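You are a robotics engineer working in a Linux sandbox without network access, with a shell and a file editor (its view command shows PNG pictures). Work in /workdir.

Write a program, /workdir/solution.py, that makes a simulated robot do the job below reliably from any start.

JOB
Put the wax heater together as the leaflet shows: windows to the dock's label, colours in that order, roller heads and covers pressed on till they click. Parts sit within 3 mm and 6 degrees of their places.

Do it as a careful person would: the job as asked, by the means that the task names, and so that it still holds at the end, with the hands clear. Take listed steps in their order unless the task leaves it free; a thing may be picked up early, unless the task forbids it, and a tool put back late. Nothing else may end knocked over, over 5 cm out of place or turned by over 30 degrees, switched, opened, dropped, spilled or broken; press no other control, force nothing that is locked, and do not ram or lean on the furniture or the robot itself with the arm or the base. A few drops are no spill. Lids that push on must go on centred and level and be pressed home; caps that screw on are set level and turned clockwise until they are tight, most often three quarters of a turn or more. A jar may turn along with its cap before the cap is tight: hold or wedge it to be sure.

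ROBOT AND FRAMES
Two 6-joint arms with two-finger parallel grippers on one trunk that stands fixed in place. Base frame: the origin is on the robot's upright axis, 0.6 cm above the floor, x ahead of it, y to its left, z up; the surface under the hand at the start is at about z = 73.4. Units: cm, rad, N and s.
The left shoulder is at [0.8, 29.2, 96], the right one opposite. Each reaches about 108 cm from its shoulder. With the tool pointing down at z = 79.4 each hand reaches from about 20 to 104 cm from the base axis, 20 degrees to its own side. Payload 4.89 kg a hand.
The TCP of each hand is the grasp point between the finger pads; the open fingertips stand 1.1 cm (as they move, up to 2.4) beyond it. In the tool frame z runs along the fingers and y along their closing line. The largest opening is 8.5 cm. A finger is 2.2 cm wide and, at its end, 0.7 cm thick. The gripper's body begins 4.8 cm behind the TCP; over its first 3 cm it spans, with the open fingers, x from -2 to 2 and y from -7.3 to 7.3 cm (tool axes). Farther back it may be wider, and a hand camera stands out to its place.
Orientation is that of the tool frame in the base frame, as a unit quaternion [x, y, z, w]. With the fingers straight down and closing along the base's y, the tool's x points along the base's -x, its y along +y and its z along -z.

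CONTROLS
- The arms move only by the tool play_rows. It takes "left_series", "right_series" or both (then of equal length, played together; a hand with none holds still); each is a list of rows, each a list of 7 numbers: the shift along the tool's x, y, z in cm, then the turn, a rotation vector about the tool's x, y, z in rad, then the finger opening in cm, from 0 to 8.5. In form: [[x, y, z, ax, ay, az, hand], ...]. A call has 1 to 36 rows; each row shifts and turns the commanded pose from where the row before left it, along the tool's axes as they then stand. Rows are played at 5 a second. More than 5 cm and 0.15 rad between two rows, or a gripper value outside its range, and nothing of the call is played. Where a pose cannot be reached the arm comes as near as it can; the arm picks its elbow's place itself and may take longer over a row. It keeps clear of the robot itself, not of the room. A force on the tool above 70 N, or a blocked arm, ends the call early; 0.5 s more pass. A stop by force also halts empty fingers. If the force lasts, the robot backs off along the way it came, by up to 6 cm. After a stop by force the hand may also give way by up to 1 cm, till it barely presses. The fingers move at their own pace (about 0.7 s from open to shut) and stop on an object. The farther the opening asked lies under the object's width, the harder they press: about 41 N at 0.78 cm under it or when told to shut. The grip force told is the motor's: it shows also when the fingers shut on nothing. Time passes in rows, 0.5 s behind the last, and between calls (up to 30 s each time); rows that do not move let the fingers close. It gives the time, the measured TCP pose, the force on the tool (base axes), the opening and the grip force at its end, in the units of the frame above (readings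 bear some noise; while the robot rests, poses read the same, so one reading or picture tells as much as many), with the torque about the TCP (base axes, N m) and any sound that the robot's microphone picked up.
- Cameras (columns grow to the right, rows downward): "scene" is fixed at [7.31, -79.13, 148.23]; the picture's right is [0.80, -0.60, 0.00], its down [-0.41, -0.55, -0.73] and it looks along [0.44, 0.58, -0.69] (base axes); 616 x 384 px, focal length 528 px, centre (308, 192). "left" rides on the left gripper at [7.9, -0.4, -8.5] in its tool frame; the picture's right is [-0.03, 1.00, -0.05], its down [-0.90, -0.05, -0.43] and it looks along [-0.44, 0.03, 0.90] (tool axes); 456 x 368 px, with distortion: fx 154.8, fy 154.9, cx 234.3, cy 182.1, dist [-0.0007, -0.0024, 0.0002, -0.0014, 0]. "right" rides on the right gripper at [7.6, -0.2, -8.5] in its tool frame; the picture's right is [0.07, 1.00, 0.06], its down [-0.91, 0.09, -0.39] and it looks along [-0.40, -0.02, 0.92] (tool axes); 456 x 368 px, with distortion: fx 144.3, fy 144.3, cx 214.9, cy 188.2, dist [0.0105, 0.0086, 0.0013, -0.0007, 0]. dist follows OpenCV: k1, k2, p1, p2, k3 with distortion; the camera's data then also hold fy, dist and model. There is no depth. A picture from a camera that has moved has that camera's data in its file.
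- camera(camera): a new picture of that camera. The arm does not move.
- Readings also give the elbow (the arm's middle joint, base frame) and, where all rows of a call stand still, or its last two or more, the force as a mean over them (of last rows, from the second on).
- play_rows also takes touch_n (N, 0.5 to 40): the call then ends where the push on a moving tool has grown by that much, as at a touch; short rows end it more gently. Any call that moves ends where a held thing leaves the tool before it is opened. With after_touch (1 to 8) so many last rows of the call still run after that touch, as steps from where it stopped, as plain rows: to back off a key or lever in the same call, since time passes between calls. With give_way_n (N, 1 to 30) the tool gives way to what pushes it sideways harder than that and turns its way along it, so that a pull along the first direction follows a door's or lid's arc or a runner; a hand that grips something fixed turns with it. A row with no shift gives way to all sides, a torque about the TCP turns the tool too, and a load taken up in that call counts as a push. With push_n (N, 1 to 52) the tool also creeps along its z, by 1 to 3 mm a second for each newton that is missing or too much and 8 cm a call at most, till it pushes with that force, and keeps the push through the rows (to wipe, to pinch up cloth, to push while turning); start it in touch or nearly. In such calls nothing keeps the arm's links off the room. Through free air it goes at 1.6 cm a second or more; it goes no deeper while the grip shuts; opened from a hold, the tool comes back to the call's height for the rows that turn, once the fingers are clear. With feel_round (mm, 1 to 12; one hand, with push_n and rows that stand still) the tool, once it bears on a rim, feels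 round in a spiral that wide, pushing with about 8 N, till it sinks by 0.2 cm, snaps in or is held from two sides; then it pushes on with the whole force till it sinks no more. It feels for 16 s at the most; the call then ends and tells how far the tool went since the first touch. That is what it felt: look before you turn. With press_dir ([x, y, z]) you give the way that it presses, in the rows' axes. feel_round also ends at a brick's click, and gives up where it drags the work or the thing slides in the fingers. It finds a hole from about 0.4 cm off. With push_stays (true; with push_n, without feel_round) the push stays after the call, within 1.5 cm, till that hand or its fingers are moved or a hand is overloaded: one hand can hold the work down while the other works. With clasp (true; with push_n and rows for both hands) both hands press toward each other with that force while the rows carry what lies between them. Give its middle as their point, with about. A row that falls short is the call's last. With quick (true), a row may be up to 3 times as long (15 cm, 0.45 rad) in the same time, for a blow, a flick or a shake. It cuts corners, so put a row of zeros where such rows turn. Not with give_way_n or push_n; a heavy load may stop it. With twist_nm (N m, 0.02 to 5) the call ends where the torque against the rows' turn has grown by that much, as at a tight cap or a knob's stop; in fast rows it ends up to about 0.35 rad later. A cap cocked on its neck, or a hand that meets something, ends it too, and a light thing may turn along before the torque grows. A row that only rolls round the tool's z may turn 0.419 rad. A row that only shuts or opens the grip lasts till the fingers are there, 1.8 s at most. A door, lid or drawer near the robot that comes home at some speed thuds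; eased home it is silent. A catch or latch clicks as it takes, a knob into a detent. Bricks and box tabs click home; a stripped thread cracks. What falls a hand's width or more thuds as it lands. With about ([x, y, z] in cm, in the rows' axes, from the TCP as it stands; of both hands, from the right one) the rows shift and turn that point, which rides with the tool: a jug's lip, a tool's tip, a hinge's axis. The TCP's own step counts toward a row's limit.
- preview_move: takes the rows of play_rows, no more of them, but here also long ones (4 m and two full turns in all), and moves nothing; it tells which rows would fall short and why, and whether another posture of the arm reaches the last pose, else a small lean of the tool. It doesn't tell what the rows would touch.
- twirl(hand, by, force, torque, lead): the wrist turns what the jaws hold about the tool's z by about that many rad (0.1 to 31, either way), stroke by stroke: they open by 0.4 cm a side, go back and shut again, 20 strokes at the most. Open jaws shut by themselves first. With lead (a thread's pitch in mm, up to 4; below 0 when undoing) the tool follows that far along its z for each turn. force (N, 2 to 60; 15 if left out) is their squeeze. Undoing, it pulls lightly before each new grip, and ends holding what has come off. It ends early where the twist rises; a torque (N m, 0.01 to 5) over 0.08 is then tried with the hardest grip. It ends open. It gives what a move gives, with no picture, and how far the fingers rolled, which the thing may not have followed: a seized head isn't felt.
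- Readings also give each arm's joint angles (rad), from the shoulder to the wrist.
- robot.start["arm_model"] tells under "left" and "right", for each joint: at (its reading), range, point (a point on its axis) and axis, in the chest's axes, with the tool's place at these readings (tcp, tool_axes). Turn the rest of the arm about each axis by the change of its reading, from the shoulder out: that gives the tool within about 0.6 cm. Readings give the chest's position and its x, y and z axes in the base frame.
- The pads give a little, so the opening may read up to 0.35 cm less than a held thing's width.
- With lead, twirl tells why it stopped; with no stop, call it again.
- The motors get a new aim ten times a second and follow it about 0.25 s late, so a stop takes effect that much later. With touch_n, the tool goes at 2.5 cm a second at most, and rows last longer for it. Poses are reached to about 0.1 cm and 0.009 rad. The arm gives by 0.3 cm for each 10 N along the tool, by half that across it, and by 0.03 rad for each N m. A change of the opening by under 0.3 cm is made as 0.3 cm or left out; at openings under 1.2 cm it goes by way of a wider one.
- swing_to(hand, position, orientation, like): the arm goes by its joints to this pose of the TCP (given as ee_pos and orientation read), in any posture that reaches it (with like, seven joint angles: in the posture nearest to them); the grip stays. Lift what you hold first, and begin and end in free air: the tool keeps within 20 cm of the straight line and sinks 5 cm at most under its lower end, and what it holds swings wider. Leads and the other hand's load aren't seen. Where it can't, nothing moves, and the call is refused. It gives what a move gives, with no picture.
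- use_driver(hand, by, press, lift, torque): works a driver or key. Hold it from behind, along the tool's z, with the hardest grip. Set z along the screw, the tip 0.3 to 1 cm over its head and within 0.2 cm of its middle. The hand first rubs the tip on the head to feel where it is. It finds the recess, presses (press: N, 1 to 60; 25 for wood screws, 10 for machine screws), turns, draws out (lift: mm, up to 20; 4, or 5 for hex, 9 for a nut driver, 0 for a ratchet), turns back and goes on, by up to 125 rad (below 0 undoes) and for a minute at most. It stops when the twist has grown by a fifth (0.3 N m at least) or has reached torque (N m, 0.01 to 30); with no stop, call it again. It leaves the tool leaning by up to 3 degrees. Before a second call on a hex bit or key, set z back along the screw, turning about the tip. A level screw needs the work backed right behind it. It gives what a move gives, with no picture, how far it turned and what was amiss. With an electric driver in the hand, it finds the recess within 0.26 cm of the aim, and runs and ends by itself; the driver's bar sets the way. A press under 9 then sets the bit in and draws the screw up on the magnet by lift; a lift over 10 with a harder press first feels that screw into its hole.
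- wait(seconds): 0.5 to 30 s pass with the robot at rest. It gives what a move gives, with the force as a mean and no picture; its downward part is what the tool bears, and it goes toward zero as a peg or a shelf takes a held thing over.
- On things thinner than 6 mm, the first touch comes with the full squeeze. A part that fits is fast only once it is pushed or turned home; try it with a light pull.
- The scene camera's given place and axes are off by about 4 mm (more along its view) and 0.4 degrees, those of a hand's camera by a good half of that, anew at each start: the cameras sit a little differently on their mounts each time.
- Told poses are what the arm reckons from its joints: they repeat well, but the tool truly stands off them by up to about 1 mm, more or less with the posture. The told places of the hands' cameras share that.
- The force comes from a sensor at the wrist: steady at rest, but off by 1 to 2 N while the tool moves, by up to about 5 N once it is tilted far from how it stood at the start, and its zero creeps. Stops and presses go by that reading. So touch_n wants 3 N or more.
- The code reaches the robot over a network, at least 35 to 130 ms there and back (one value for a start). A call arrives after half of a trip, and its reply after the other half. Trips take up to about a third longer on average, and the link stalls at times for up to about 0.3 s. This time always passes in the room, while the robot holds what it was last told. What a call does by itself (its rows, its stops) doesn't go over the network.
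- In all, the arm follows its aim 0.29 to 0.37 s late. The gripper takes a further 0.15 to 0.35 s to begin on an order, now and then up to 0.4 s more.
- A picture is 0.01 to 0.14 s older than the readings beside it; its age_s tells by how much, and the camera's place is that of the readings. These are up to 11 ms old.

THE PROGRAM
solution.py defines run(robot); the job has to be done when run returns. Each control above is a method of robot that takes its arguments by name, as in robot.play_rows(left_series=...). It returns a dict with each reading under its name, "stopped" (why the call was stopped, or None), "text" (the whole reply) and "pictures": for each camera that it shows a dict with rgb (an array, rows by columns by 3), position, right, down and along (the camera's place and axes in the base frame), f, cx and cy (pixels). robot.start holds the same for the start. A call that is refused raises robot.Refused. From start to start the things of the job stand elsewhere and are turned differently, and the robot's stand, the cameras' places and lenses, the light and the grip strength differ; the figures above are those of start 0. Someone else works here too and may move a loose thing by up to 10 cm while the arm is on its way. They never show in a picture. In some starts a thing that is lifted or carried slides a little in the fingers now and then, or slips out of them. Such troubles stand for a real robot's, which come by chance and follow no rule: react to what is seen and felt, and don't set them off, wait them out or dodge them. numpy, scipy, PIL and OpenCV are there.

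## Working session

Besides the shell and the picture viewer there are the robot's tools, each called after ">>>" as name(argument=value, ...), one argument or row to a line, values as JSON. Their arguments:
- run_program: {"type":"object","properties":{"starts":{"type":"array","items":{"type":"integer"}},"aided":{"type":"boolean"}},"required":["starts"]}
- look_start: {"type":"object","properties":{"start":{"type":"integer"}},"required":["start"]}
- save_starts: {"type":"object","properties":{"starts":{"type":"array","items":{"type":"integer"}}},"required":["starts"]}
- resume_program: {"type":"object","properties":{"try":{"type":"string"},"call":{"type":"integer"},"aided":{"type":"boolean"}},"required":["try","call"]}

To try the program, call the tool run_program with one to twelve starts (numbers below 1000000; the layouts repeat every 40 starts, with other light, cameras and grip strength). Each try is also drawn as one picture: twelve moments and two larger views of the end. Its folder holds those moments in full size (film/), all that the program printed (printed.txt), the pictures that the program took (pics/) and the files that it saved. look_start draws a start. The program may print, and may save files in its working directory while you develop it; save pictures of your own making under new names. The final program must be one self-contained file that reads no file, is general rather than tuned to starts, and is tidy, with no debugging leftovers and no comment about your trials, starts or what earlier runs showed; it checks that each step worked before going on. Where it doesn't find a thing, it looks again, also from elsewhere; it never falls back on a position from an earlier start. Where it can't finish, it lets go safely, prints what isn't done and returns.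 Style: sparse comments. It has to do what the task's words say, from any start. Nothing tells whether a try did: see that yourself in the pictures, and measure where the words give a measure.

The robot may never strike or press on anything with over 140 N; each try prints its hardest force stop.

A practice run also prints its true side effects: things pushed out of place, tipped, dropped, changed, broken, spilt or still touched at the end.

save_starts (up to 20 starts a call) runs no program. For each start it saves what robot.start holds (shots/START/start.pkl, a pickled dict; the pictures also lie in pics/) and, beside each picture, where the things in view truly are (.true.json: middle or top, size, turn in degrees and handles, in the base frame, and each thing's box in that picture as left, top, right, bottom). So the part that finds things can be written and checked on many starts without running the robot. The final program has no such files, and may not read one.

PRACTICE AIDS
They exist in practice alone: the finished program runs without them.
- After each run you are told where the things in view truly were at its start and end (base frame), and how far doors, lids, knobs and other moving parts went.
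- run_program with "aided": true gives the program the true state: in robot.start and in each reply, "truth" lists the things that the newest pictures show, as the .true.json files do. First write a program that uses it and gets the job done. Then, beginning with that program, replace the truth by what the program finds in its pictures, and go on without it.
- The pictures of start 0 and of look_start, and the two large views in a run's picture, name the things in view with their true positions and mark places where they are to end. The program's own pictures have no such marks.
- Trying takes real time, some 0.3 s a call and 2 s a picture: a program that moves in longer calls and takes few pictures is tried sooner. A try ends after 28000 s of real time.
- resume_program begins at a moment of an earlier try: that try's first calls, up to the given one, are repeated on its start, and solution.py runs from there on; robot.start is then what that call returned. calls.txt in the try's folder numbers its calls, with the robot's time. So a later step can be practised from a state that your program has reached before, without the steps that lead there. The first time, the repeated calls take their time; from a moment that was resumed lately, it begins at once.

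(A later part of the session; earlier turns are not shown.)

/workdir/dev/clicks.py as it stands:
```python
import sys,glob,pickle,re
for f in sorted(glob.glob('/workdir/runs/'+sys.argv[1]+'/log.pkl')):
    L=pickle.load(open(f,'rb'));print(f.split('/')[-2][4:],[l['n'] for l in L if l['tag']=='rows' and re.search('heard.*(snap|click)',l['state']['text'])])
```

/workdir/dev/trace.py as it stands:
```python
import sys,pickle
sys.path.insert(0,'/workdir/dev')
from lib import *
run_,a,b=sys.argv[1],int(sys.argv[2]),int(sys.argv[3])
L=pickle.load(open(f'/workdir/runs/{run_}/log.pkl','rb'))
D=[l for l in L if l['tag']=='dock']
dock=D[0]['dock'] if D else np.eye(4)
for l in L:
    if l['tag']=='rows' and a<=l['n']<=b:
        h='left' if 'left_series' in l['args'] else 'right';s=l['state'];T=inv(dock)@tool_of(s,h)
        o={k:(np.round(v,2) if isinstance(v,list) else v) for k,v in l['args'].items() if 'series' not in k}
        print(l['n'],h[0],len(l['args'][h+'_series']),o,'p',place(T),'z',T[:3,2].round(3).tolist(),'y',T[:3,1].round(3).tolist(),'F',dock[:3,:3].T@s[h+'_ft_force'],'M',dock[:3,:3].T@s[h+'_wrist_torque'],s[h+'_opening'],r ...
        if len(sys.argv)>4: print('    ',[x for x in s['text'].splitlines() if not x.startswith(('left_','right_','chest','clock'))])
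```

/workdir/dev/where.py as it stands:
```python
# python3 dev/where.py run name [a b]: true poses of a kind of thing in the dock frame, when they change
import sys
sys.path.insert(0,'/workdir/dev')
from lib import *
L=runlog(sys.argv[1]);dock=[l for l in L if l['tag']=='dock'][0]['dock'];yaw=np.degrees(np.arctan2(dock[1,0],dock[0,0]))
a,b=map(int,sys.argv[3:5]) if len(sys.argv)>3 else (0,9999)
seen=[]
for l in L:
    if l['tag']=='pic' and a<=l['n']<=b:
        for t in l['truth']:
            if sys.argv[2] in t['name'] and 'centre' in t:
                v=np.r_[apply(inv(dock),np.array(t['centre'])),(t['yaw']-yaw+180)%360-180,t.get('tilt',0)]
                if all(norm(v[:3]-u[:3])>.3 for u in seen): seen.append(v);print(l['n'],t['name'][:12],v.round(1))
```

>>> run_program(
  starts=[104,1026,1006,1015,1009,1033,1021,1036,1040],
  aided=true,
)

```text
start 104: the program ran to its end; ended at 1626 s after 675 calls; force stops 0; side effects: none; picture: runs/032_start104/film.png
truly, at the start (base frame, cm): cartridge heater middle [25.2, 24.4, 81.0], turned -74.0 degrees; yellow wax cartridge middle [34.7, -26.4, 80.1], turned 131.0 degrees; cartridge heater middle [30.4, 47.0, 77.3], turned 92.0 degrees; pink wax cartridge middle [43.2, -31.5, 75.7], turned -6.0 degrees; cartridge heater middle [46.2, 39.7, 79.8], turned 86.0 degrees; green wax cartridge middle [51.4, -16.9, 81.3], turned -64.0 degrees; roller head middle [54.5, 34.4, 76.9], turned -31.0 degrees; dust cover middle [24.8, -26.1, 76.2], turned 170.0 degrees; roller head middle [32.6, 31.4, 76.9], turned -106.0 degrees; dust cover middle [53.5, -4.0, 77.4], turned 100.0 degrees; roller head middle [55.9, 23.3, 76.9], turned 53.0 degrees; dust cover middle [53.8, 9.1, 77.4],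 turned -174.0 degrees; wax heater leaflet middle [73.4, -0.4, 87.8], turned -93.0 degrees; towel middle [72.6, 41.9, 77.0], its own corners [[82.8, 44.9, 76.7], [78.5, 35.1, 74.8], [78.9, 36.2, 75.4], [67.1, 54.6, 75.6]], 23% lying open; heater dock middle [45.5, 6.6, 77.5], turned -92.0 degrees; black job board middle [41.0, 6.8, 76.2], turned -92.0 degrees
truly, at the end (base frame, cm): cartridge heater middle [45.5, 6.6, 82.2], turned -92.0 degrees; yellow wax cartridge middle [45.7, 14.3, 84.9], turned 88.0 degrees; cartridge heater middle [45.3, -0.9, 82.2], turned -92.0 degrees; pink wax cartridge middle [45.5, 6.6, 84.9], turned 88.0 degrees; cartridge heater middle [45.8, 14.3, 82.2], turned -92.0 degrees; green wax cartridge middle [45.3, -0.9, 84.9], turned -91.0 degrees; roller head middle [45.5, 6.6, 91.2], turned 88.0 degrees; dust cover middle [45.8, 14.3, 90.3], turned 88.0 degrees; roller head middle [45.3, -0.9, 91.2], turned 88.0 degrees; dust cover middle [45.5, 6.6, 90.3], turned 88.0 degrees; roller head middle [45.7, 14.3, 91.2], turned 88.0 degrees; dust cover middle [45.3, -0.9, 90.3], turned -92.0 degrees; pump head middle [54.0, -71.5, 81.3], turned -92.0 degrees; torn diaphragm middle [65.3, -62.0, 75.5], turned -92.0 degrees
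clock 1625.9 real 1716 cpu 204 117 TROUBLE stopped in row 5 (left hand): the held 306 TROUBLE stopped in row 5 (left hand): the held 441 TROUBLE stopped in row 6 (left hand): the held

start 1026: the program ran to its end; ended at 1040 s after 431 calls; force stops 0; side effects: none; picture: runs/032_start1026/film.png
truly, at the start (base frame, cm): cartridge heater middle [58.9, 37.7, 75.3], turned 151.0 degrees; yellow wax cartridge middle [52.3, -24.8, 80.4], turned 81.0 degrees; cartridge heater middle [73.3, 23.3, 80.1], turned 104.0 degrees; pink wax cartridge middle [56.9, -23.8, 80.4], turned 73.0 degrees; cartridge heater middle [61.9, 32.2, 78.9], turned 75.0 degrees; green wax cartridge middle [68.8, -32.8, 80.4], turned 18.0 degrees; roller head middle [56.4, 14.0, 75.9], turned 146.0 degrees; dust cover middle [38.2, -27.6, 76.5], turned 46.0 degrees; roller head middle [47.8, 4.6, 75.9], turned -169.0 degrees; dust cover middle [61.3, -34.3, 76.0], turned -124.0 degrees; roller head middle [58.1, 20.2, 75.9], turned -33.0 degrees; dust cover middle [46.1, -3.0, 76.5], turned -123.0 degrees; heater dock middle [63.1, -1.8, 76.6], turned -99.0 degrees; black job board middle [58.7, -1.1, 75.3], turned -99.0 degrees; wax heater leaflet middle [88.1, -10.6, 86.8], turned -98.0 degrees
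truly, at the end (base frame, cm): cartridge heater middle [62.0, -9.3, 81.3], turned -99.0 degrees; yellow wax cartridge middle [64.4, 5.8, 84.0], turned 80.0 degrees; cartridge heater middle [63.2, -1.8, 81.3], turned -100.0 degrees; pink wax cartridge middle [63.2, -1.7, 84.0], turned -100.0 degrees; cartridge heater middle [64.4, 5.8, 81.3], turned -100.0 degrees; green wax cartridge middle [62.1, -9.2, 84.0], turned 80.0 degrees; roller head middle [62.0, -9.2, 90.3], turned 80.0 degrees; dust cover middle [62.0, -9.3, 89.4], turned 81.0 degrees; roller head middle [63.2, -1.7, 90.3], turned 80.0 degrees; dust cover middle [64.4, 5.8, 89.4], turned 80.0 degrees; roller head middle [64.4, 5.8, 90.3], turned 80.0 degrees; dust cover middle [63.2, -1.8, 89.4], turned 81.0 degrees; pump head middle [61.6, -80.3, 80.4], turned -99.0 degrees
clock 1040.1 real 1111 cpu 64

start 1006: the program ran to its end; ended at 2211 s after 1039 calls; force stops 0; side effects: none; picture: runs/032_start1006/film.png
truly, at the start (base frame, cm): cartridge heater middle [38.6, -13.3, 79.7], turned 122.0 degrees; yellow wax cartridge middle [44.7, -39.2, 80.0], turned 5.0 degrees; cartridge heater middle [32.0, 23.2, 78.5], turned -46.0 degrees; pink wax cartridge middle [55.7, -39.0, 80.0], turned -170.0 degrees; cartridge heater middle [57.1, 18.9, 79.7], turned 58.0 degrees; green wax cartridge middle [37.0, -34.7, 80.0], turned 91.0 degrees; roller head middle [40.6, 24.2, 74.3], turned -161.0 degrees; dust cover middle [35.1, -0.3, 76.1], turned 86.0 degrees; roller head middle [61.0, 9.5, 75.5], turned -73.0 degrees; dust cover middle [53.7, -28.3, 76.1], turned 93.0 degrees; roller head middle [35.8, 7.9, 75.5], turned 12.0 degrees; dust cover middle [61.6, -13.3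, 76.1], turned -89.0 degrees; heater dock middle [52.4, -9.8, 76.2], turned -89.0 degrees; wax heater leaflet middle [77.5, -7.2, 86.4], turned -92.0 degrees; black job board middle [47.9, -9.9, 74.9], turned -89.0 degrees
truly, at the end (base frame, cm): cartridge heater middle [52.4, -9.7, 80.9], turned -89.0 degrees; yellow wax cartridge middle [52.3, -2.2, 83.6], turned 91.0 degrees; cartridge heater middle [52.3, -2.2, 80.9], turned -89.0 degrees; pink wax cartridge middle [52.5, -9.7, 83.6], turned -89.0 degrees; cartridge heater middle [52.5, -17.4, 80.9], turned -89.0 degrees; green wax cartridge middle [52.6, -17.3, 83.6], turned 91.0 degrees; roller head middle [52.3, -2.2, 89.8], turned 91.0 degrees; dust cover middle [52.4, -9.7, 89.0], turned 91.0 degrees; roller head middle [52.6, -17.3, 89.9], turned 91.0 degrees; dust cover middle [58.5, -62.7, 74.9], turned 20.0 degrees; roller head middle [52.5, -9.7, 89.8], turned 91.0 degrees; dust cover middle [52.3, -2.2, 89.0], turned 91.0 degrees
Not done: cover 3
clock 2210.7 real 2016 cpu 272 69 TROUBLE stopped in row 28 (right hand): the hel 348 TROUBLE stopped in row 10 (right hand): the he 448 TROUBLE stopped in row 20 (right hand): the he

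start 1015: the program ran to its end; ended at 1152 s after 476 calls; force stops 0; side effects: none; picture: runs/032_start1015/film.png
truly, at the start (base frame, cm): cartridge heater middle [33.1, 0.4, 80.9], turned -45.0 degrees; yellow wax cartridge middle [55.4, -34.4, 80.0], turned -156.0 degrees; cartridge heater middle [40.2, 30.2, 79.7], turned -2.0 degrees; pink wax cartridge middle [57.7, -25.0, 81.2], turned 97.0 degrees; cartridge heater middle [54.9, 27.0, 80.9], turned -94.0 degrees; green wax cartridge middle [60.4, -17.7, 81.2], turned -174.0 degrees; roller head middle [41.0, 16.5, 76.7], turned 136.0 degrees; dust cover middle [39.6, -37.0, 76.1], turned 40.0 degrees; roller head middle [37.4, -18.6, 76.7], turned 170.0 degrees; dust cover middle [34.1, -11.8, 77.3], turned -86.0 degrees; roller head middle [35.2, 22.3, 76.7], turned 94.0 degrees; dust cover middle [63.7, -4.7, 77.3], turned -24.0 degrees; heater dock middle [52.5, -0.9, 77.4], turned -83.0 degrees; black job board middle [48.1, -1.5, 76.1], turned -83.0 degrees; towel middle [73.6, 38.2, 76.8], its own corners [[83.2, 42.8, 76.6], [80.6, 32.4, 74.7], [80.8, 33.6, 75.2], [66.1, 49.8, 75.5]], 23% lying open; wax heater leaflet middle [80.9, -3.3, 87.6], turned -81.0 degrees
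truly, at the end (base frame, cm): cartridge heater middle [52.6, -0.9, 82.1], turned -83.0 degrees; yellow wax cartridge middle [51.7, 6.6, 84.8], turned -82.0 degrees; cartridge heater middle [51.6, 6.7, 82.1], turned -83.0 degrees; pink wax cartridge middle [52.6, -0.9, 84.8], turned 97.0 degrees; cartridge heater middle [53.6, -8.4, 82.1], turned -83.0 degrees; green wax cartridge middle [53.6, -8.4, 84.8], turned -83.0 degrees; roller head middle [51.7, 6.6, 91.0], turned -83.0 degrees; dust cover middle [53.6, -8.4, 90.2], turned 97.0 degrees; roller head middle [52.6, -0.9, 91.1], turned 97.0 degrees; dust cover middle [52.6, -0.9, 90.2], turned 97.0 degrees; roller head middle [53.6, -8.4, 91.0], turned -83.0 degrees; dust cover middle [51.6, 6.7, 90.2], turned 97.0 degrees
clock 1151.8 real 1211 cpu 69 216 TROUBLE stopped in row 5 (right hand): the hel

start 1009: the program ran to its end; ended at 980 s after 429 calls; force stops 0; side effects: none; picture: runs/032_start1009/film.png
truly, at the start (base frame, cm): cartridge heater middle [34.4, 12.5, 80.3], turned 0.0 degrees; yellow wax cartridge middle [47.2, -38.0, 79.4], turned -52.0 degrees; cartridge heater middle [42.6, 13.2, 80.3], turned 62.0 degrees; pink wax cartridge middle [50.5, -28.8, 80.6], turned 89.0 degrees; cartridge heater middle [56.8, 21.7, 80.3], turned -94.0 degrees; green wax cartridge middle [41.2, -17.2, 80.6], turned 21.0 degrees; roller head middle [42.2, 23.7, 76.2], turned -132.0 degrees; dust cover middle [33.5, -18.3, 77.8], turned -166.0 degrees; roller head middle [33.7, 6.4, 76.2], turned 79.0 degrees; dust cover middle [32.5, -8.5, 76.7], turned 69.0 degrees; roller head middle [58.9, -10.2, 76.2], turned 85.0 degrees; dust cover middle [57.5, -26.1, 76.7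], turned -10.0 degrees; wax heater leaflet middle [75.4, -18.3, 87.1], turned -102.0 degrees; towel middle [78.1, 30.2, 76.3], its own corners [[88.4, 32.8, 76.1], [83.9, 23.2, 74.1], [84.3, 24.3, 74.7], [73.0, 43.0, 74.9]], 23% lying open; heater dock middle [50.0, -4.3, 76.8], turned -94.0 degrees; black job board middle [45.5, -4.0, 75.5], turned -94.0 degrees
truly, at the end (base frame, cm): cartridge heater middle [50.1, -4.3, 81.5], turned -94.0 degrees; yellow wax cartridge middle [50.6, 3.4, 84.2], turned -94.0 degrees; cartridge heater middle [49.6, -11.9, 81.5], turned -94.0 degrees; pink wax cartridge middle [50.1, -4.3, 84.2], turned 86.0 degrees; cartridge heater middle [50.5, 3.4, 81.5], turned -94.0 degrees; green wax cartridge middle [49.7, -12.0, 84.2], turned 86.0 degrees; roller head middle [50.1, -4.3, 90.5], turned 87.0 degrees; dust cover middle [50.5, 3.4, 89.6], turned 86.0 degrees; roller head middle [50.6, 3.4, 90.5], turned 87.0 degrees; dust cover middle [50.1, -4.3, 89.6], turned 87.0 degrees; roller head middle [49.6, -12.0, 90.5], turned 87.0 degrees; dust cover middle [49.6, -11.9, 89.6], turned 86.0 degrees; pump head middle [56.2, -82.6, 80.6], turned -94.0 degrees
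clock 980.2 real 1072 cpu 71 59 TROUBLE the roller head has been moved

start 1033: the program ran to its end; ended at 1184 s after 476 calls; force stops 0; side effects: none; picture: runs/032_start1033/film.png
truly, at the start (base frame, cm): cartridge heater middle [44.1, 18.7, 80.2], turned -118.0 degrees; yellow wax cartridge middle [83.7, -34.9, 80.5], turned -25.0 degrees; cartridge heater middle [50.8, -14.3, 81.4], turned 140.0 degrees; pink wax cartridge middle [82.8, -25.2, 81.7], turned 121.0 degrees; cartridge heater middle [58.5, 18.8, 81.4], turned -27.0 degrees; green wax cartridge middle [76.6, -43.6, 76.0], turned 54.0 degrees; roller head middle [61.5, 25.5, 77.2], turned -69.0 degrees; dust cover middle [51.6, -4.8, 77.8], turned -124.0 degrees; roller head middle [38.9, 9.4, 77.2], turned -84.0 degrees; dust cover middle [79.3, -19.1, 77.8], turned -153.0 degrees; roller head middle [83.2, -8.8, 77.2], turned 123.0 degrees; dust cover middle [75.3, 1.2, 77.8], turned -53.0 degrees; towel middle [72.4, 39.1, 77.3], its own corners [[79.4, 47.2, 77.1], [81.1, 36.6, 75.2], [80.8, 37.8, 75.7], [60.9, 46.8, 76.0]], 23% lying open; black job board middle [64.7, -7.4, 76.6], turned -59.0 degrees; heater dock middle [68.6, -5.1, 77.9], turned -59.0 degrees
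truly, at the end (base frame, cm): cartridge heater middle [64.7, 1.5, 82.6], turned -59.0 degrees; yellow wax cartridge middle [64.7, 1.5, 85.3], turned -59.0 degrees; cartridge heater middle [72.5, -11.7, 82.6], turned -59.0 degrees; pink wax cartridge middle [68.7, -5.0, 85.3], turned 121.0 degrees; cartridge heater middle [68.6, -5.1, 82.6], turned -59.0 degrees; green wax cartridge middle [72.6, -11.6, 85.3], turned 121.0 degrees; roller head middle [64.7, 1.5, 91.5], turned -59.0 degrees; dust cover middle [68.6, -5.1, 90.7], turned 121.0 degrees; roller head middle [68.7, -5.0, 91.5], turned 121.0 degrees; dust cover middle [72.5, -11.7, 90.7], turned 121.0 degrees; roller head middle [72.5, -11.6, 91.5], turned 121.0 degrees; dust cover middle [64.7, 1.5, 90.7], turned 121.0 degrees
clock 1183.9 real 1216 cpu 84 115 TROUBLE stopped in row 11 (left hand): the hel

start 1021: the program ran to its end; ended at 1106 s after 458 calls; force stops 0; side effects: none; picture: runs/032_start1021/film.png
truly, at the start (base frame, cm): cartridge heater middle [62.5, 21.3, 80.8], turned -45.0 degrees; yellow wax cartridge middle [75.0, -38.6, 75.5], turned -175.0 degrees; cartridge heater middle [68.5, 27.8, 80.8], turned 82.0 degrees; pink wax cartridge middle [80.3, -21.3, 81.1], turned -114.0 degrees; cartridge heater middle [84.8, 27.7, 80.8], turned 166.0 degrees; green wax cartridge middle [63.6, -40.9, 75.5], turned 152.0 degrees; roller head middle [61.8, 2.1, 76.7], turned -49.0 degrees; dust cover middle [66.1, -15.3, 77.2], turned 91.0 degrees; roller head middle [59.5, 10.4, 76.7], turned -17.0 degrees; dust cover middle [67.7, 13.6, 77.2], turned -85.0 degrees; roller head middle [75.6, 21.2, 76.7], turned -16.0 degrees; dust cover middle [87.0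, -14.5, 77.2], turned 19.0 degrees; black job board middle [75.9, 0.8, 76.0], turned -86.0 degrees; heater dock middle [80.4, 1.2, 77.3], turned -86.0 degrees
truly, at the end (base frame, cm): cartridge heater middle [80.4, 1.1, 82.0], turned -86.0 degrees; yellow wax cartridge middle [79.8, 8.7, 84.7], turned -86.0 degrees; cartridge heater middle [80.9, -6.4, 82.0], turned -86.0 degrees; pink wax cartridge middle [80.5, 1.2, 84.7], turned -86.0 degrees; cartridge heater middle [79.8, 8.7, 82.0], turned -86.0 degrees; green wax cartridge middle [81.0, -6.4, 84.7], turned -86.0 degrees; roller head middle [80.4, 1.2, 91.0], turned 94.0 degrees; dust cover middle [79.8, 8.7, 90.1], turned 94.0 degrees; roller head middle [79.8, 8.7, 91.0], turned 94.0 degrees; dust cover middle [80.4, 1.1, 90.1], turned 94.0 degrees; roller head middle [80.9, -6.4, 91.0], turned 94.0 degrees; dust cover middle [80.9, -6.4, 90.1], turned 94.0 degrees
clock 1105.6 real 1165 cpu 75 222 TROUBLE the yellow cartridge has been moved

start 1036: the program ran to its end; ended at 1037 s after 419 calls; force stops 0; side effects: none; picture: runs/032_start1036/film.png
truly, at the start (base frame, cm): cartridge heater middle [64.8, 21.9, 80.5], turned -63.0 degrees; yellow wax cartridge middle [55.7, -7.7, 80.8], turned 67.0 degrees; cartridge heater middle [80.8, 24.0, 80.5], turned -2.0 degrees; pink wax cartridge middle [60.7, -28.4, 75.1], turned 132.0 degrees; cartridge heater middle [76.7, 32.0, 80.5], turned 89.0 degrees; green wax cartridge middle [60.0, -13.1, 80.8], turned 77.0 degrees; roller head middle [54.0, 13.1, 76.3], turned -107.0 degrees; dust cover middle [56.0, 4.8, 76.9], turned -87.0 degrees; roller head middle [53.5, 21.3, 76.3], turned 178.0 degrees; dust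 cover middle [75.7, -9.5, 76.9], turned 43.0 degrees; roller head middle [70.3, 42.1, 75.6], turned 3.0 degrees; dust cover middle [82.7, 10.4, 76.9], turned -147.0 degrees; heater dock middle [72.0, 9.4, 77.0], turned -102.0 degrees
truly, at the end (base frame, cm): cartridge heater middle [72.1, 9.4, 81.7], turned -102.0 degrees; yellow wax cartridge middle [73.7, 16.7, 84.4], turned -102.0 degrees; cartridge heater middle [73.7, 16.8, 81.7], turned -102.0 degrees; pink wax cartridge middle [72.1, 9.4, 84.4], turned -102.0 degrees; cartridge heater middle [70.4, 2.0, 81.7], turned -103.0 degrees; green wax cartridge middle [70.3, 2.0, 84.4], turned -103.0 degrees; roller head middle [70.3, 2.1, 90.7], turned 78.0 degrees; dust cover middle [73.7, 16.8, 89.8], turned 78.0 degrees; roller head middle [72.1, 9.4, 90.7], turned 78.0 degrees; dust cover middle [72.1, 9.4, 89.8], turned 78.0 degrees; roller head middle [73.6, 16.7, 90.7], turned 78.0 degrees; dust cover middle [70.4, 2.0, 89.8], turned 78.0 degrees; pump head middle [66.3, -69.0, 80.8], turned -102.0 degrees
clock 1036.8 real 1111 cpu 67

start 1040: the program ran to its end; ended at 966 s after 411 calls; force stops 0; side effects: none; picture: runs/032_start1040/film.png
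truly, at the start (base frame, cm): cartridge heater middle [59.4, 2.5, 80.2], turned -46.0 degrees; yellow wax cartridge middle [39.0, -33.5, 80.5], turned 54.0 degrees; cartridge heater middle [56.6, 22.7, 80.2], turned -156.0 degrees; pink wax cartridge middle [53.8, -29.1, 80.5], turned 91.0 degrees; cartridge heater middle [49.8, 28.5, 79.0], turned 141.0 degrees; green wax cartridge middle [35.8, -29.8, 80.5], turned -88.0 degrees; roller head middle [37.7, 7.4, 76.1], turned 58.0 degrees; dust cover middle [32.3, -21.7, 76.6], turned 34.0 degrees; roller head middle [39.3, 15.9, 76.1], turned -78.0 degrees; dust cover middle [32.1, -37.0, 76.2], turned 177.0 degrees; roller head middle [33.2, 22.4, 76.1], turned -8.0 degrees; dust cover middle [37.0, -11.7, 76.6], turned 58.0 degrees; heater dock middle [50.8, -4.7, 76.7], turned -88.0 degrees; black job board middle [46.3, -4.9, 75.4], turned -88.0 degrees; wax heater leaflet middle [79.2, -14.7, 87.0], turned -87.0 degrees; towel middle [75.3, 32.4, 76.2], its own corners [[85.3, 36.1, 76.0], [81.7, 26.0, 74.0], [82.0, 27.1, 74.6], [68.9, 44.6, 74.8]], 23% lying open
truly, at the end (base frame, cm): cartridge heater middle [50.6, 2.9, 81.4], turned -88.0 degrees; yellow wax cartridge middle [50.5, 2.9, 84.1], turned -88.0 degrees; cartridge heater middle [50.9, -4.7, 81.4], turned -88.0 degrees; pink wax cartridge middle [50.9, -4.7, 84.1], turned 92.0 degrees; cartridge heater middle [51.2, -12.3, 81.4], turned -88.0 degrees; green wax cartridge middle [51.2, -12.3, 84.1], turned -87.0 degrees; roller head middle [50.5, 2.9, 90.4], turned 92.0 degrees; dust cover middle [51.2, -12.3, 89.5], turned 92.0 degrees; roller head middle [50.9, -4.7, 90.4], turned -88.0 degrees; dust cover middle [50.6, 2.9, 89.5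], turned 92.0 degrees; roller head middle [51.2, -12.3, 90.4], turned 92.0 degrees; dust cover middle [50.9, -4.7, 89.5], turned 92.0 degrees
clock 966.0 real 1022 cpu 61 325 TROUBLE the cover has been moved
```

```bash
cd /workdir; cat runs/032_start1006/notes.txt | cut -c1-170 | awk '$1>=420' | head -70; python3 dev/clicks.py 'runs/032_*'
```

```text
420 carried roller head 2.28 0.77 0.7 | true-est [ 0.03 -0.12  0.01] yaw -0.3 tilt 1/0
425 across roller head 2 23 0.68 0.3 | true-est [ 0.03 -0.15 -0.07] yaw -0.3 tilt 1/1
427   over [-0.05 -0.01  4.43] [-1.1, -2.5, 0.9] False 
428   mouth [0.02 0.01 0.63] [-0.1, -2.0, 2.6] False stopped in row 28
429   light [-0.03  0.03  0.51] [-1.2, -0.6, 20.8] False 
430   light [-0.07  0.04  0.33] [-1.5, -1.1, 29.8] False 
431   press [-0.09  0.02 -0.12] [-1.5, -1.3, 41.1] True 
435 released roller head | true-est [ 0.1  -0.14 -0.06] yaw -0.4 tilt 0/0
435 state 4
443 inspect roller head 4 0.66 5.38 | true-est [-0.05  0.03 -0.06] yaw -0.4 tilt 90/90
443 MOVE roller head 0.25
445 hover roller head 0.49 right x 0 0 4.0 | true-est [-0.05  0.03 -0.06] yaw -0.4 tilt 90/90
448 HEARD ['heard: thud']
448 TROUBLE stopped in row 20 (right hand): the held thing left the tool; the commanded pose is now the measured one
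475 survey 4 12
475 found roller head 0.56 | true-est [-0.33 -0.1  -0.04] yaw 1.3 tilt 117/111
475 found cover 0.55 | true-est [ 0.07 -0.04 -0.01] yaw -89.3 tilt 90/90
475 found cover 0.51 | true-est [ 0.02  0.01 -0.01] yaw -0.1 tilt 90/90
475 found cover 0.22 0.3 0.22 | true-est [ 21.   -22.38   0.09] yaw 44.1 tilt 90/90
500 survey 4 24
500 found roller head 0.55 | true-est [-0.72 -0.11 -0.06] yaw 0.3 tilt 117/90
500 found cover 0.55 | true-est [ 0.06 -0.05 -0.01] yaw -89.7 tilt 90/90
500 found cover 0.52 | true-est [ 0.02  0.04 -0.01] yaw 0.1 tilt 90/90
500 state 4
508 inspect roller head 4 0.69 5.27 | true-est [-0.04  0.01 -0.11] yaw -0.5 tilt 117/118
508 MOVE roller head 0.25
512 hover roller head 0.6 left x 5 22 3.2 | true-est [-0.04  0.01 -0.11] yaw -0.5 tilt 117/118
519 released roller head | true-est [-0.07 -0.09 -0.06] yaw -0.4 tilt 90/90
519 state 4
527 inspect roller head 4 0.64 3.58 | true-est [-0.08 -0.08 -0.06] yaw -0.2 tilt 90/90
531 hover roller head 0.59 right x 30 60 3.2 | true-est [-0.08 -0.08 -0.06] yaw -0.2 tilt 90/90
535 carried roller head 4.67 0.74 0.4 | true-est [-0.02  0.03  0.07] yaw -0.3 tilt 0/0
539 across roller head 2 14 0.68 0.4 | true-est [ 0.01 -0.03  0.01] yaw -0.3 tilt 0/1
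541   over [-0.04  0.03  4.35] [-2.5, -2.6, -0.5] False 
542   mouth [-0.03 -0.08  0.59] [-2.0, -2.3, 0.0] False stopped in row 28
543   light [-0.03 -0.11 -0.03] [-2.8, -3.5, 12.1] True 
547 released roller head | true-est [0.03 0.05 0.04] yaw -0.4 tilt 1/0
547 state 3
555 inspect cover 4 0.55 1.52 | true-est [-0.02  0.03 -0.01] yaw 0.2 tilt 90/90
557 hover cover 0.68 right x 22 68 4.9 | true-est [-0.02  0.03 -0.01] yaw 0.2 tilt 90/90
561 carried cover 5.59 0.78 0.6 | true-est [ 0.04  0.04 -0.06] yaw 0.6 tilt 0/0
563   over [-0.01 -0.04  8.5 ] [-3.3, -3.2, -0.2] False 
564   mouth [-0.05  0.13  4.43] [-3.2, -3.5, -0.6] False 
565   lower [ 0.   -0.09  0.08] [-2.5, -5.8, 2.6] False 
566   press [ 0.05 -0.16 -0.07] [-3.3, -8.3, 29.6] True 
570 released cover | true-est [ 0.01 -0.   -0.06] yaw -0.4 tilt 0/0
570 state 2
578 inspect cover 4 0.55 2.31 | true-est [ 0.05 -0.01 -0.01] yaw -0.0 tilt 90/90
580 hover cover 0.35 right x 38 53 4.8 | true-est [ 0.05 -0.01 -0.01] yaw -0.0 tilt 90/90
584 carried cover 5.59 0.77 2.6 | true-est [ 0.04  0.   -0.67] yaw 0.6 tilt 1/0
588 across cover 2 14 0.61 2.5 | true-est [ 0.05 -0.04 -0.12] yaw 0.6 tilt 1/1
588 SLID cover | true-est [ 0.05 -0.04 -0.12] yaw 0.6 tilt 1/1
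590   over [ 0.04 -0.02  8.04] [-1.4, -1.7, 0.0] False 
591   mouth [ 0.04 -0.08  4.49] [-1.4, -2.6, -0.1] False 
592   lower [ 0.03 -0.05  0.1 ] [-1.2, -3.6, 2.6] False 
593   press [ 0.05 -0.08 -0.07] [-3.0, -4.8, 27.4] True 
597 released cover | true-est [ 0.07 -0.04 -0.06] yaw -0.4 tilt 0/0
597 state 1
597 TROUBLE no part for this step is in sight
624 survey 1 12
624 found cover 0.36 0.3 0.36 | true-est [-0.32  7.87 -3.03] yaw -7.4 tilt 0/14
649 survey 1 24
649 found cover 0.32 0.3 0.32 | true-est [-0.39  7.92 -3.35] yaw -3.2 tilt 0/11
649 state 1
657 inspect cover 4 0.29 0.0 | true-est [-0.59 10.54 11.79] yaw 89.2 tilt 0/0
657 TROUBLE the cover is not where it was seen
684 survey 1 12
684 found cover 0.32 0.3 0.32 | true-est [0.09 7.71 0.12] yaw 4.1 tilt 0/3
709 survey 1 24
709 found cover 0.3 0.3 0.15 | true-est [-0.05  7.52 -0.03] yaw -3.1 tilt 0/1
```

View /workdir/runs/032_start1006/film.png

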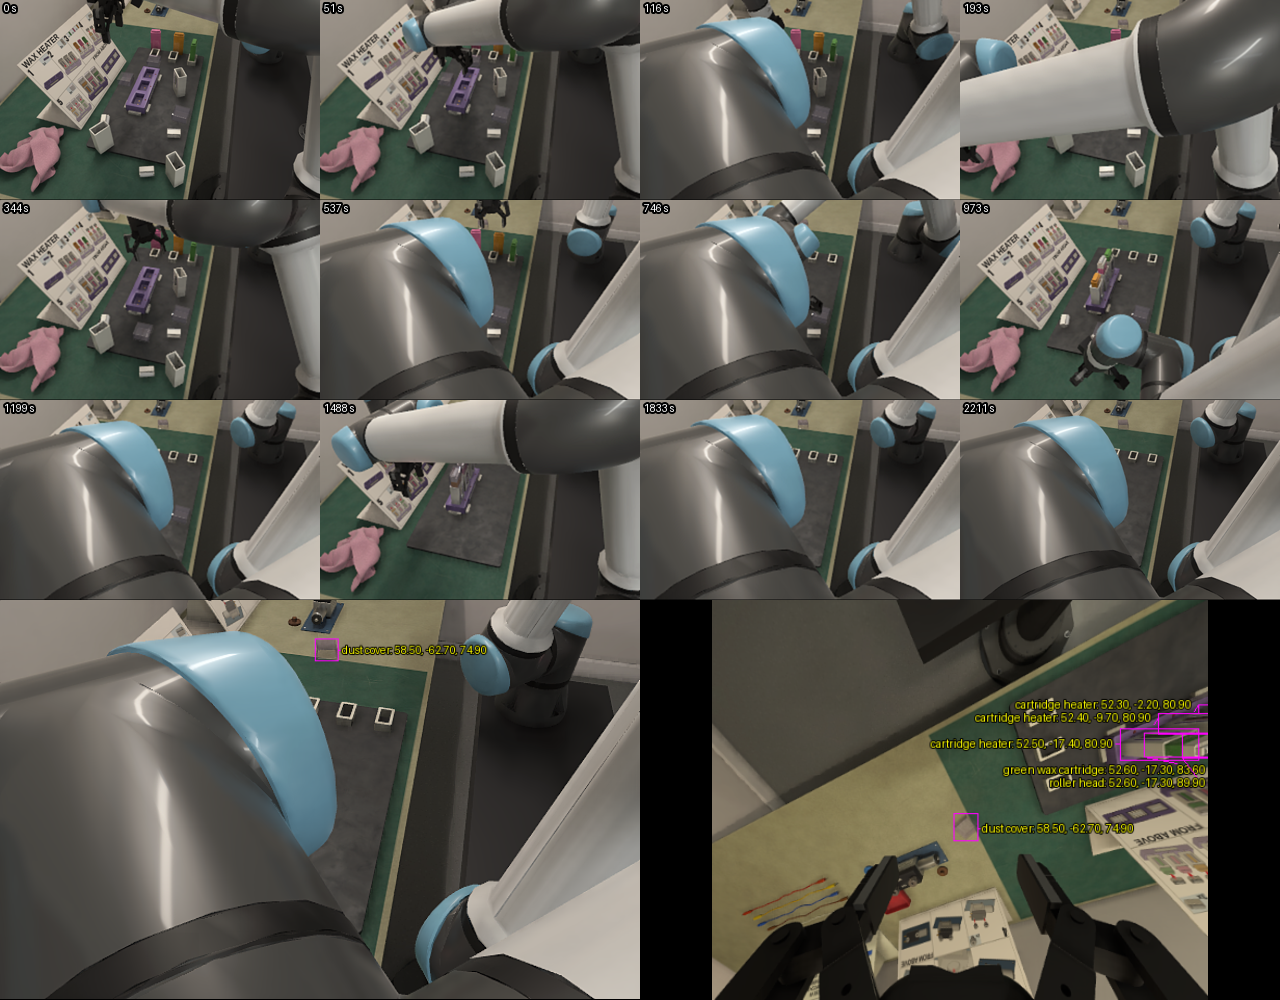

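```bash
cd /workdir && cat runs/032_start1006/notes.txt | cut -c1-150 | awk '$1>=36 && $1<=125' | grep -v "found \(heater\|roller\|yellow\|pink\|green\)" | head -40; python3 dev/where.py runs/032_start1006 "dust cover" 2>&1 | head -20; python3 dev/trace.py runs/032_start1006 64 72
```

```text
48 dock 
48 survey 12 20
48 found cover 0.6 | true-est [ 0.02 -0.03 -0.01] yaw -0.6 tilt 90/90
48 found cover 0.56 | true-est [-0.    0.01 -0.01] yaw 89.8 tilt 90/90
48 found cover 0.46 | true-est [ 0.06 -0.24 -0.01] yaw -0.3 tilt 90/90
48 state 12
56 inspect cover 4 0.63 1.11 | true-est [ 0.02  0.04 -0.01] yaw -0.6 tilt 90/90
64 inspect cover 8 0.57 1.61 | true-est [ 0.01  0.05 -0.01] yaw -0.4 tilt 90/90
64 MOVE cover early
66 hover cover 0.45 right z 0 0 6.2 | true-est [ 0.01  0.05 -0.01] yaw -0.4 tilt 90/90
69 HEARD ['heard: thud']
69 TROUBLE stopped in row 28 (right hand): the held thing left the tool; the commanded pose is now the measured one
97 survey 12 12
97 found cover 0.58 | true-est [ 0.06 -0.01 -0.01] yaw -89.7 tilt 90/90
97 found cover 0.53 | true-est [ 0.04 -0.1  -0.01] yaw 0.4 tilt 90/90
97 found cover 0.27 0.3 0.27 | true-est [  9.06 -34.49   0.09] yaw -5.3 tilt 90/0
123 survey 12 24
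123 found cover 0.59 | true-est [ 0.04 -0.08 -0.01] yaw -0.1 tilt 90/90
123 found cover 0.56 | true-est [ 0.06 -0.02 -0.01] yaw -89.0 tilt 90/90
123 state 12
Traceback (most recent call last):
  File "/workdir/dev/where.py", line 5, in <module>
    L=runlog(sys.argv[1]);dock=[l for l in L if l['tag']=='dock'][0]['dock'];yaw=np.degrees(np.arctan2(dock[1,0],dock[0,0]))
  File "/workdir/dev/lib.py", line 44, in runlog
    def runlog(r): return pickle.load(open(f'/workdir/runs/{r}/log.pkl','rb'))
                                      ~~~~^^^^^^^^^^^^^^^^^^^^^^^^^^^^^^^^^^^
FileNotFoundError: [Errno 2] No such file or directory: '/workdir/runs/runs/032_start1006/log.pkl'Traceback (most recent call last):
  File "/workdir/dev/trace.py", line 5, in <module>
    L=pickle.load(open(f'/workdir/runs/{run_}/log.pkl','rb'))
                  ~~~~^^^^^^^^^^^^^^^^^^^^^^^^^^^^^^^^^^^^^^
FileNotFoundError: [Errno 2] No such file or directory: '/workdir/runs/runs/032_start1006/log.pkl'
```

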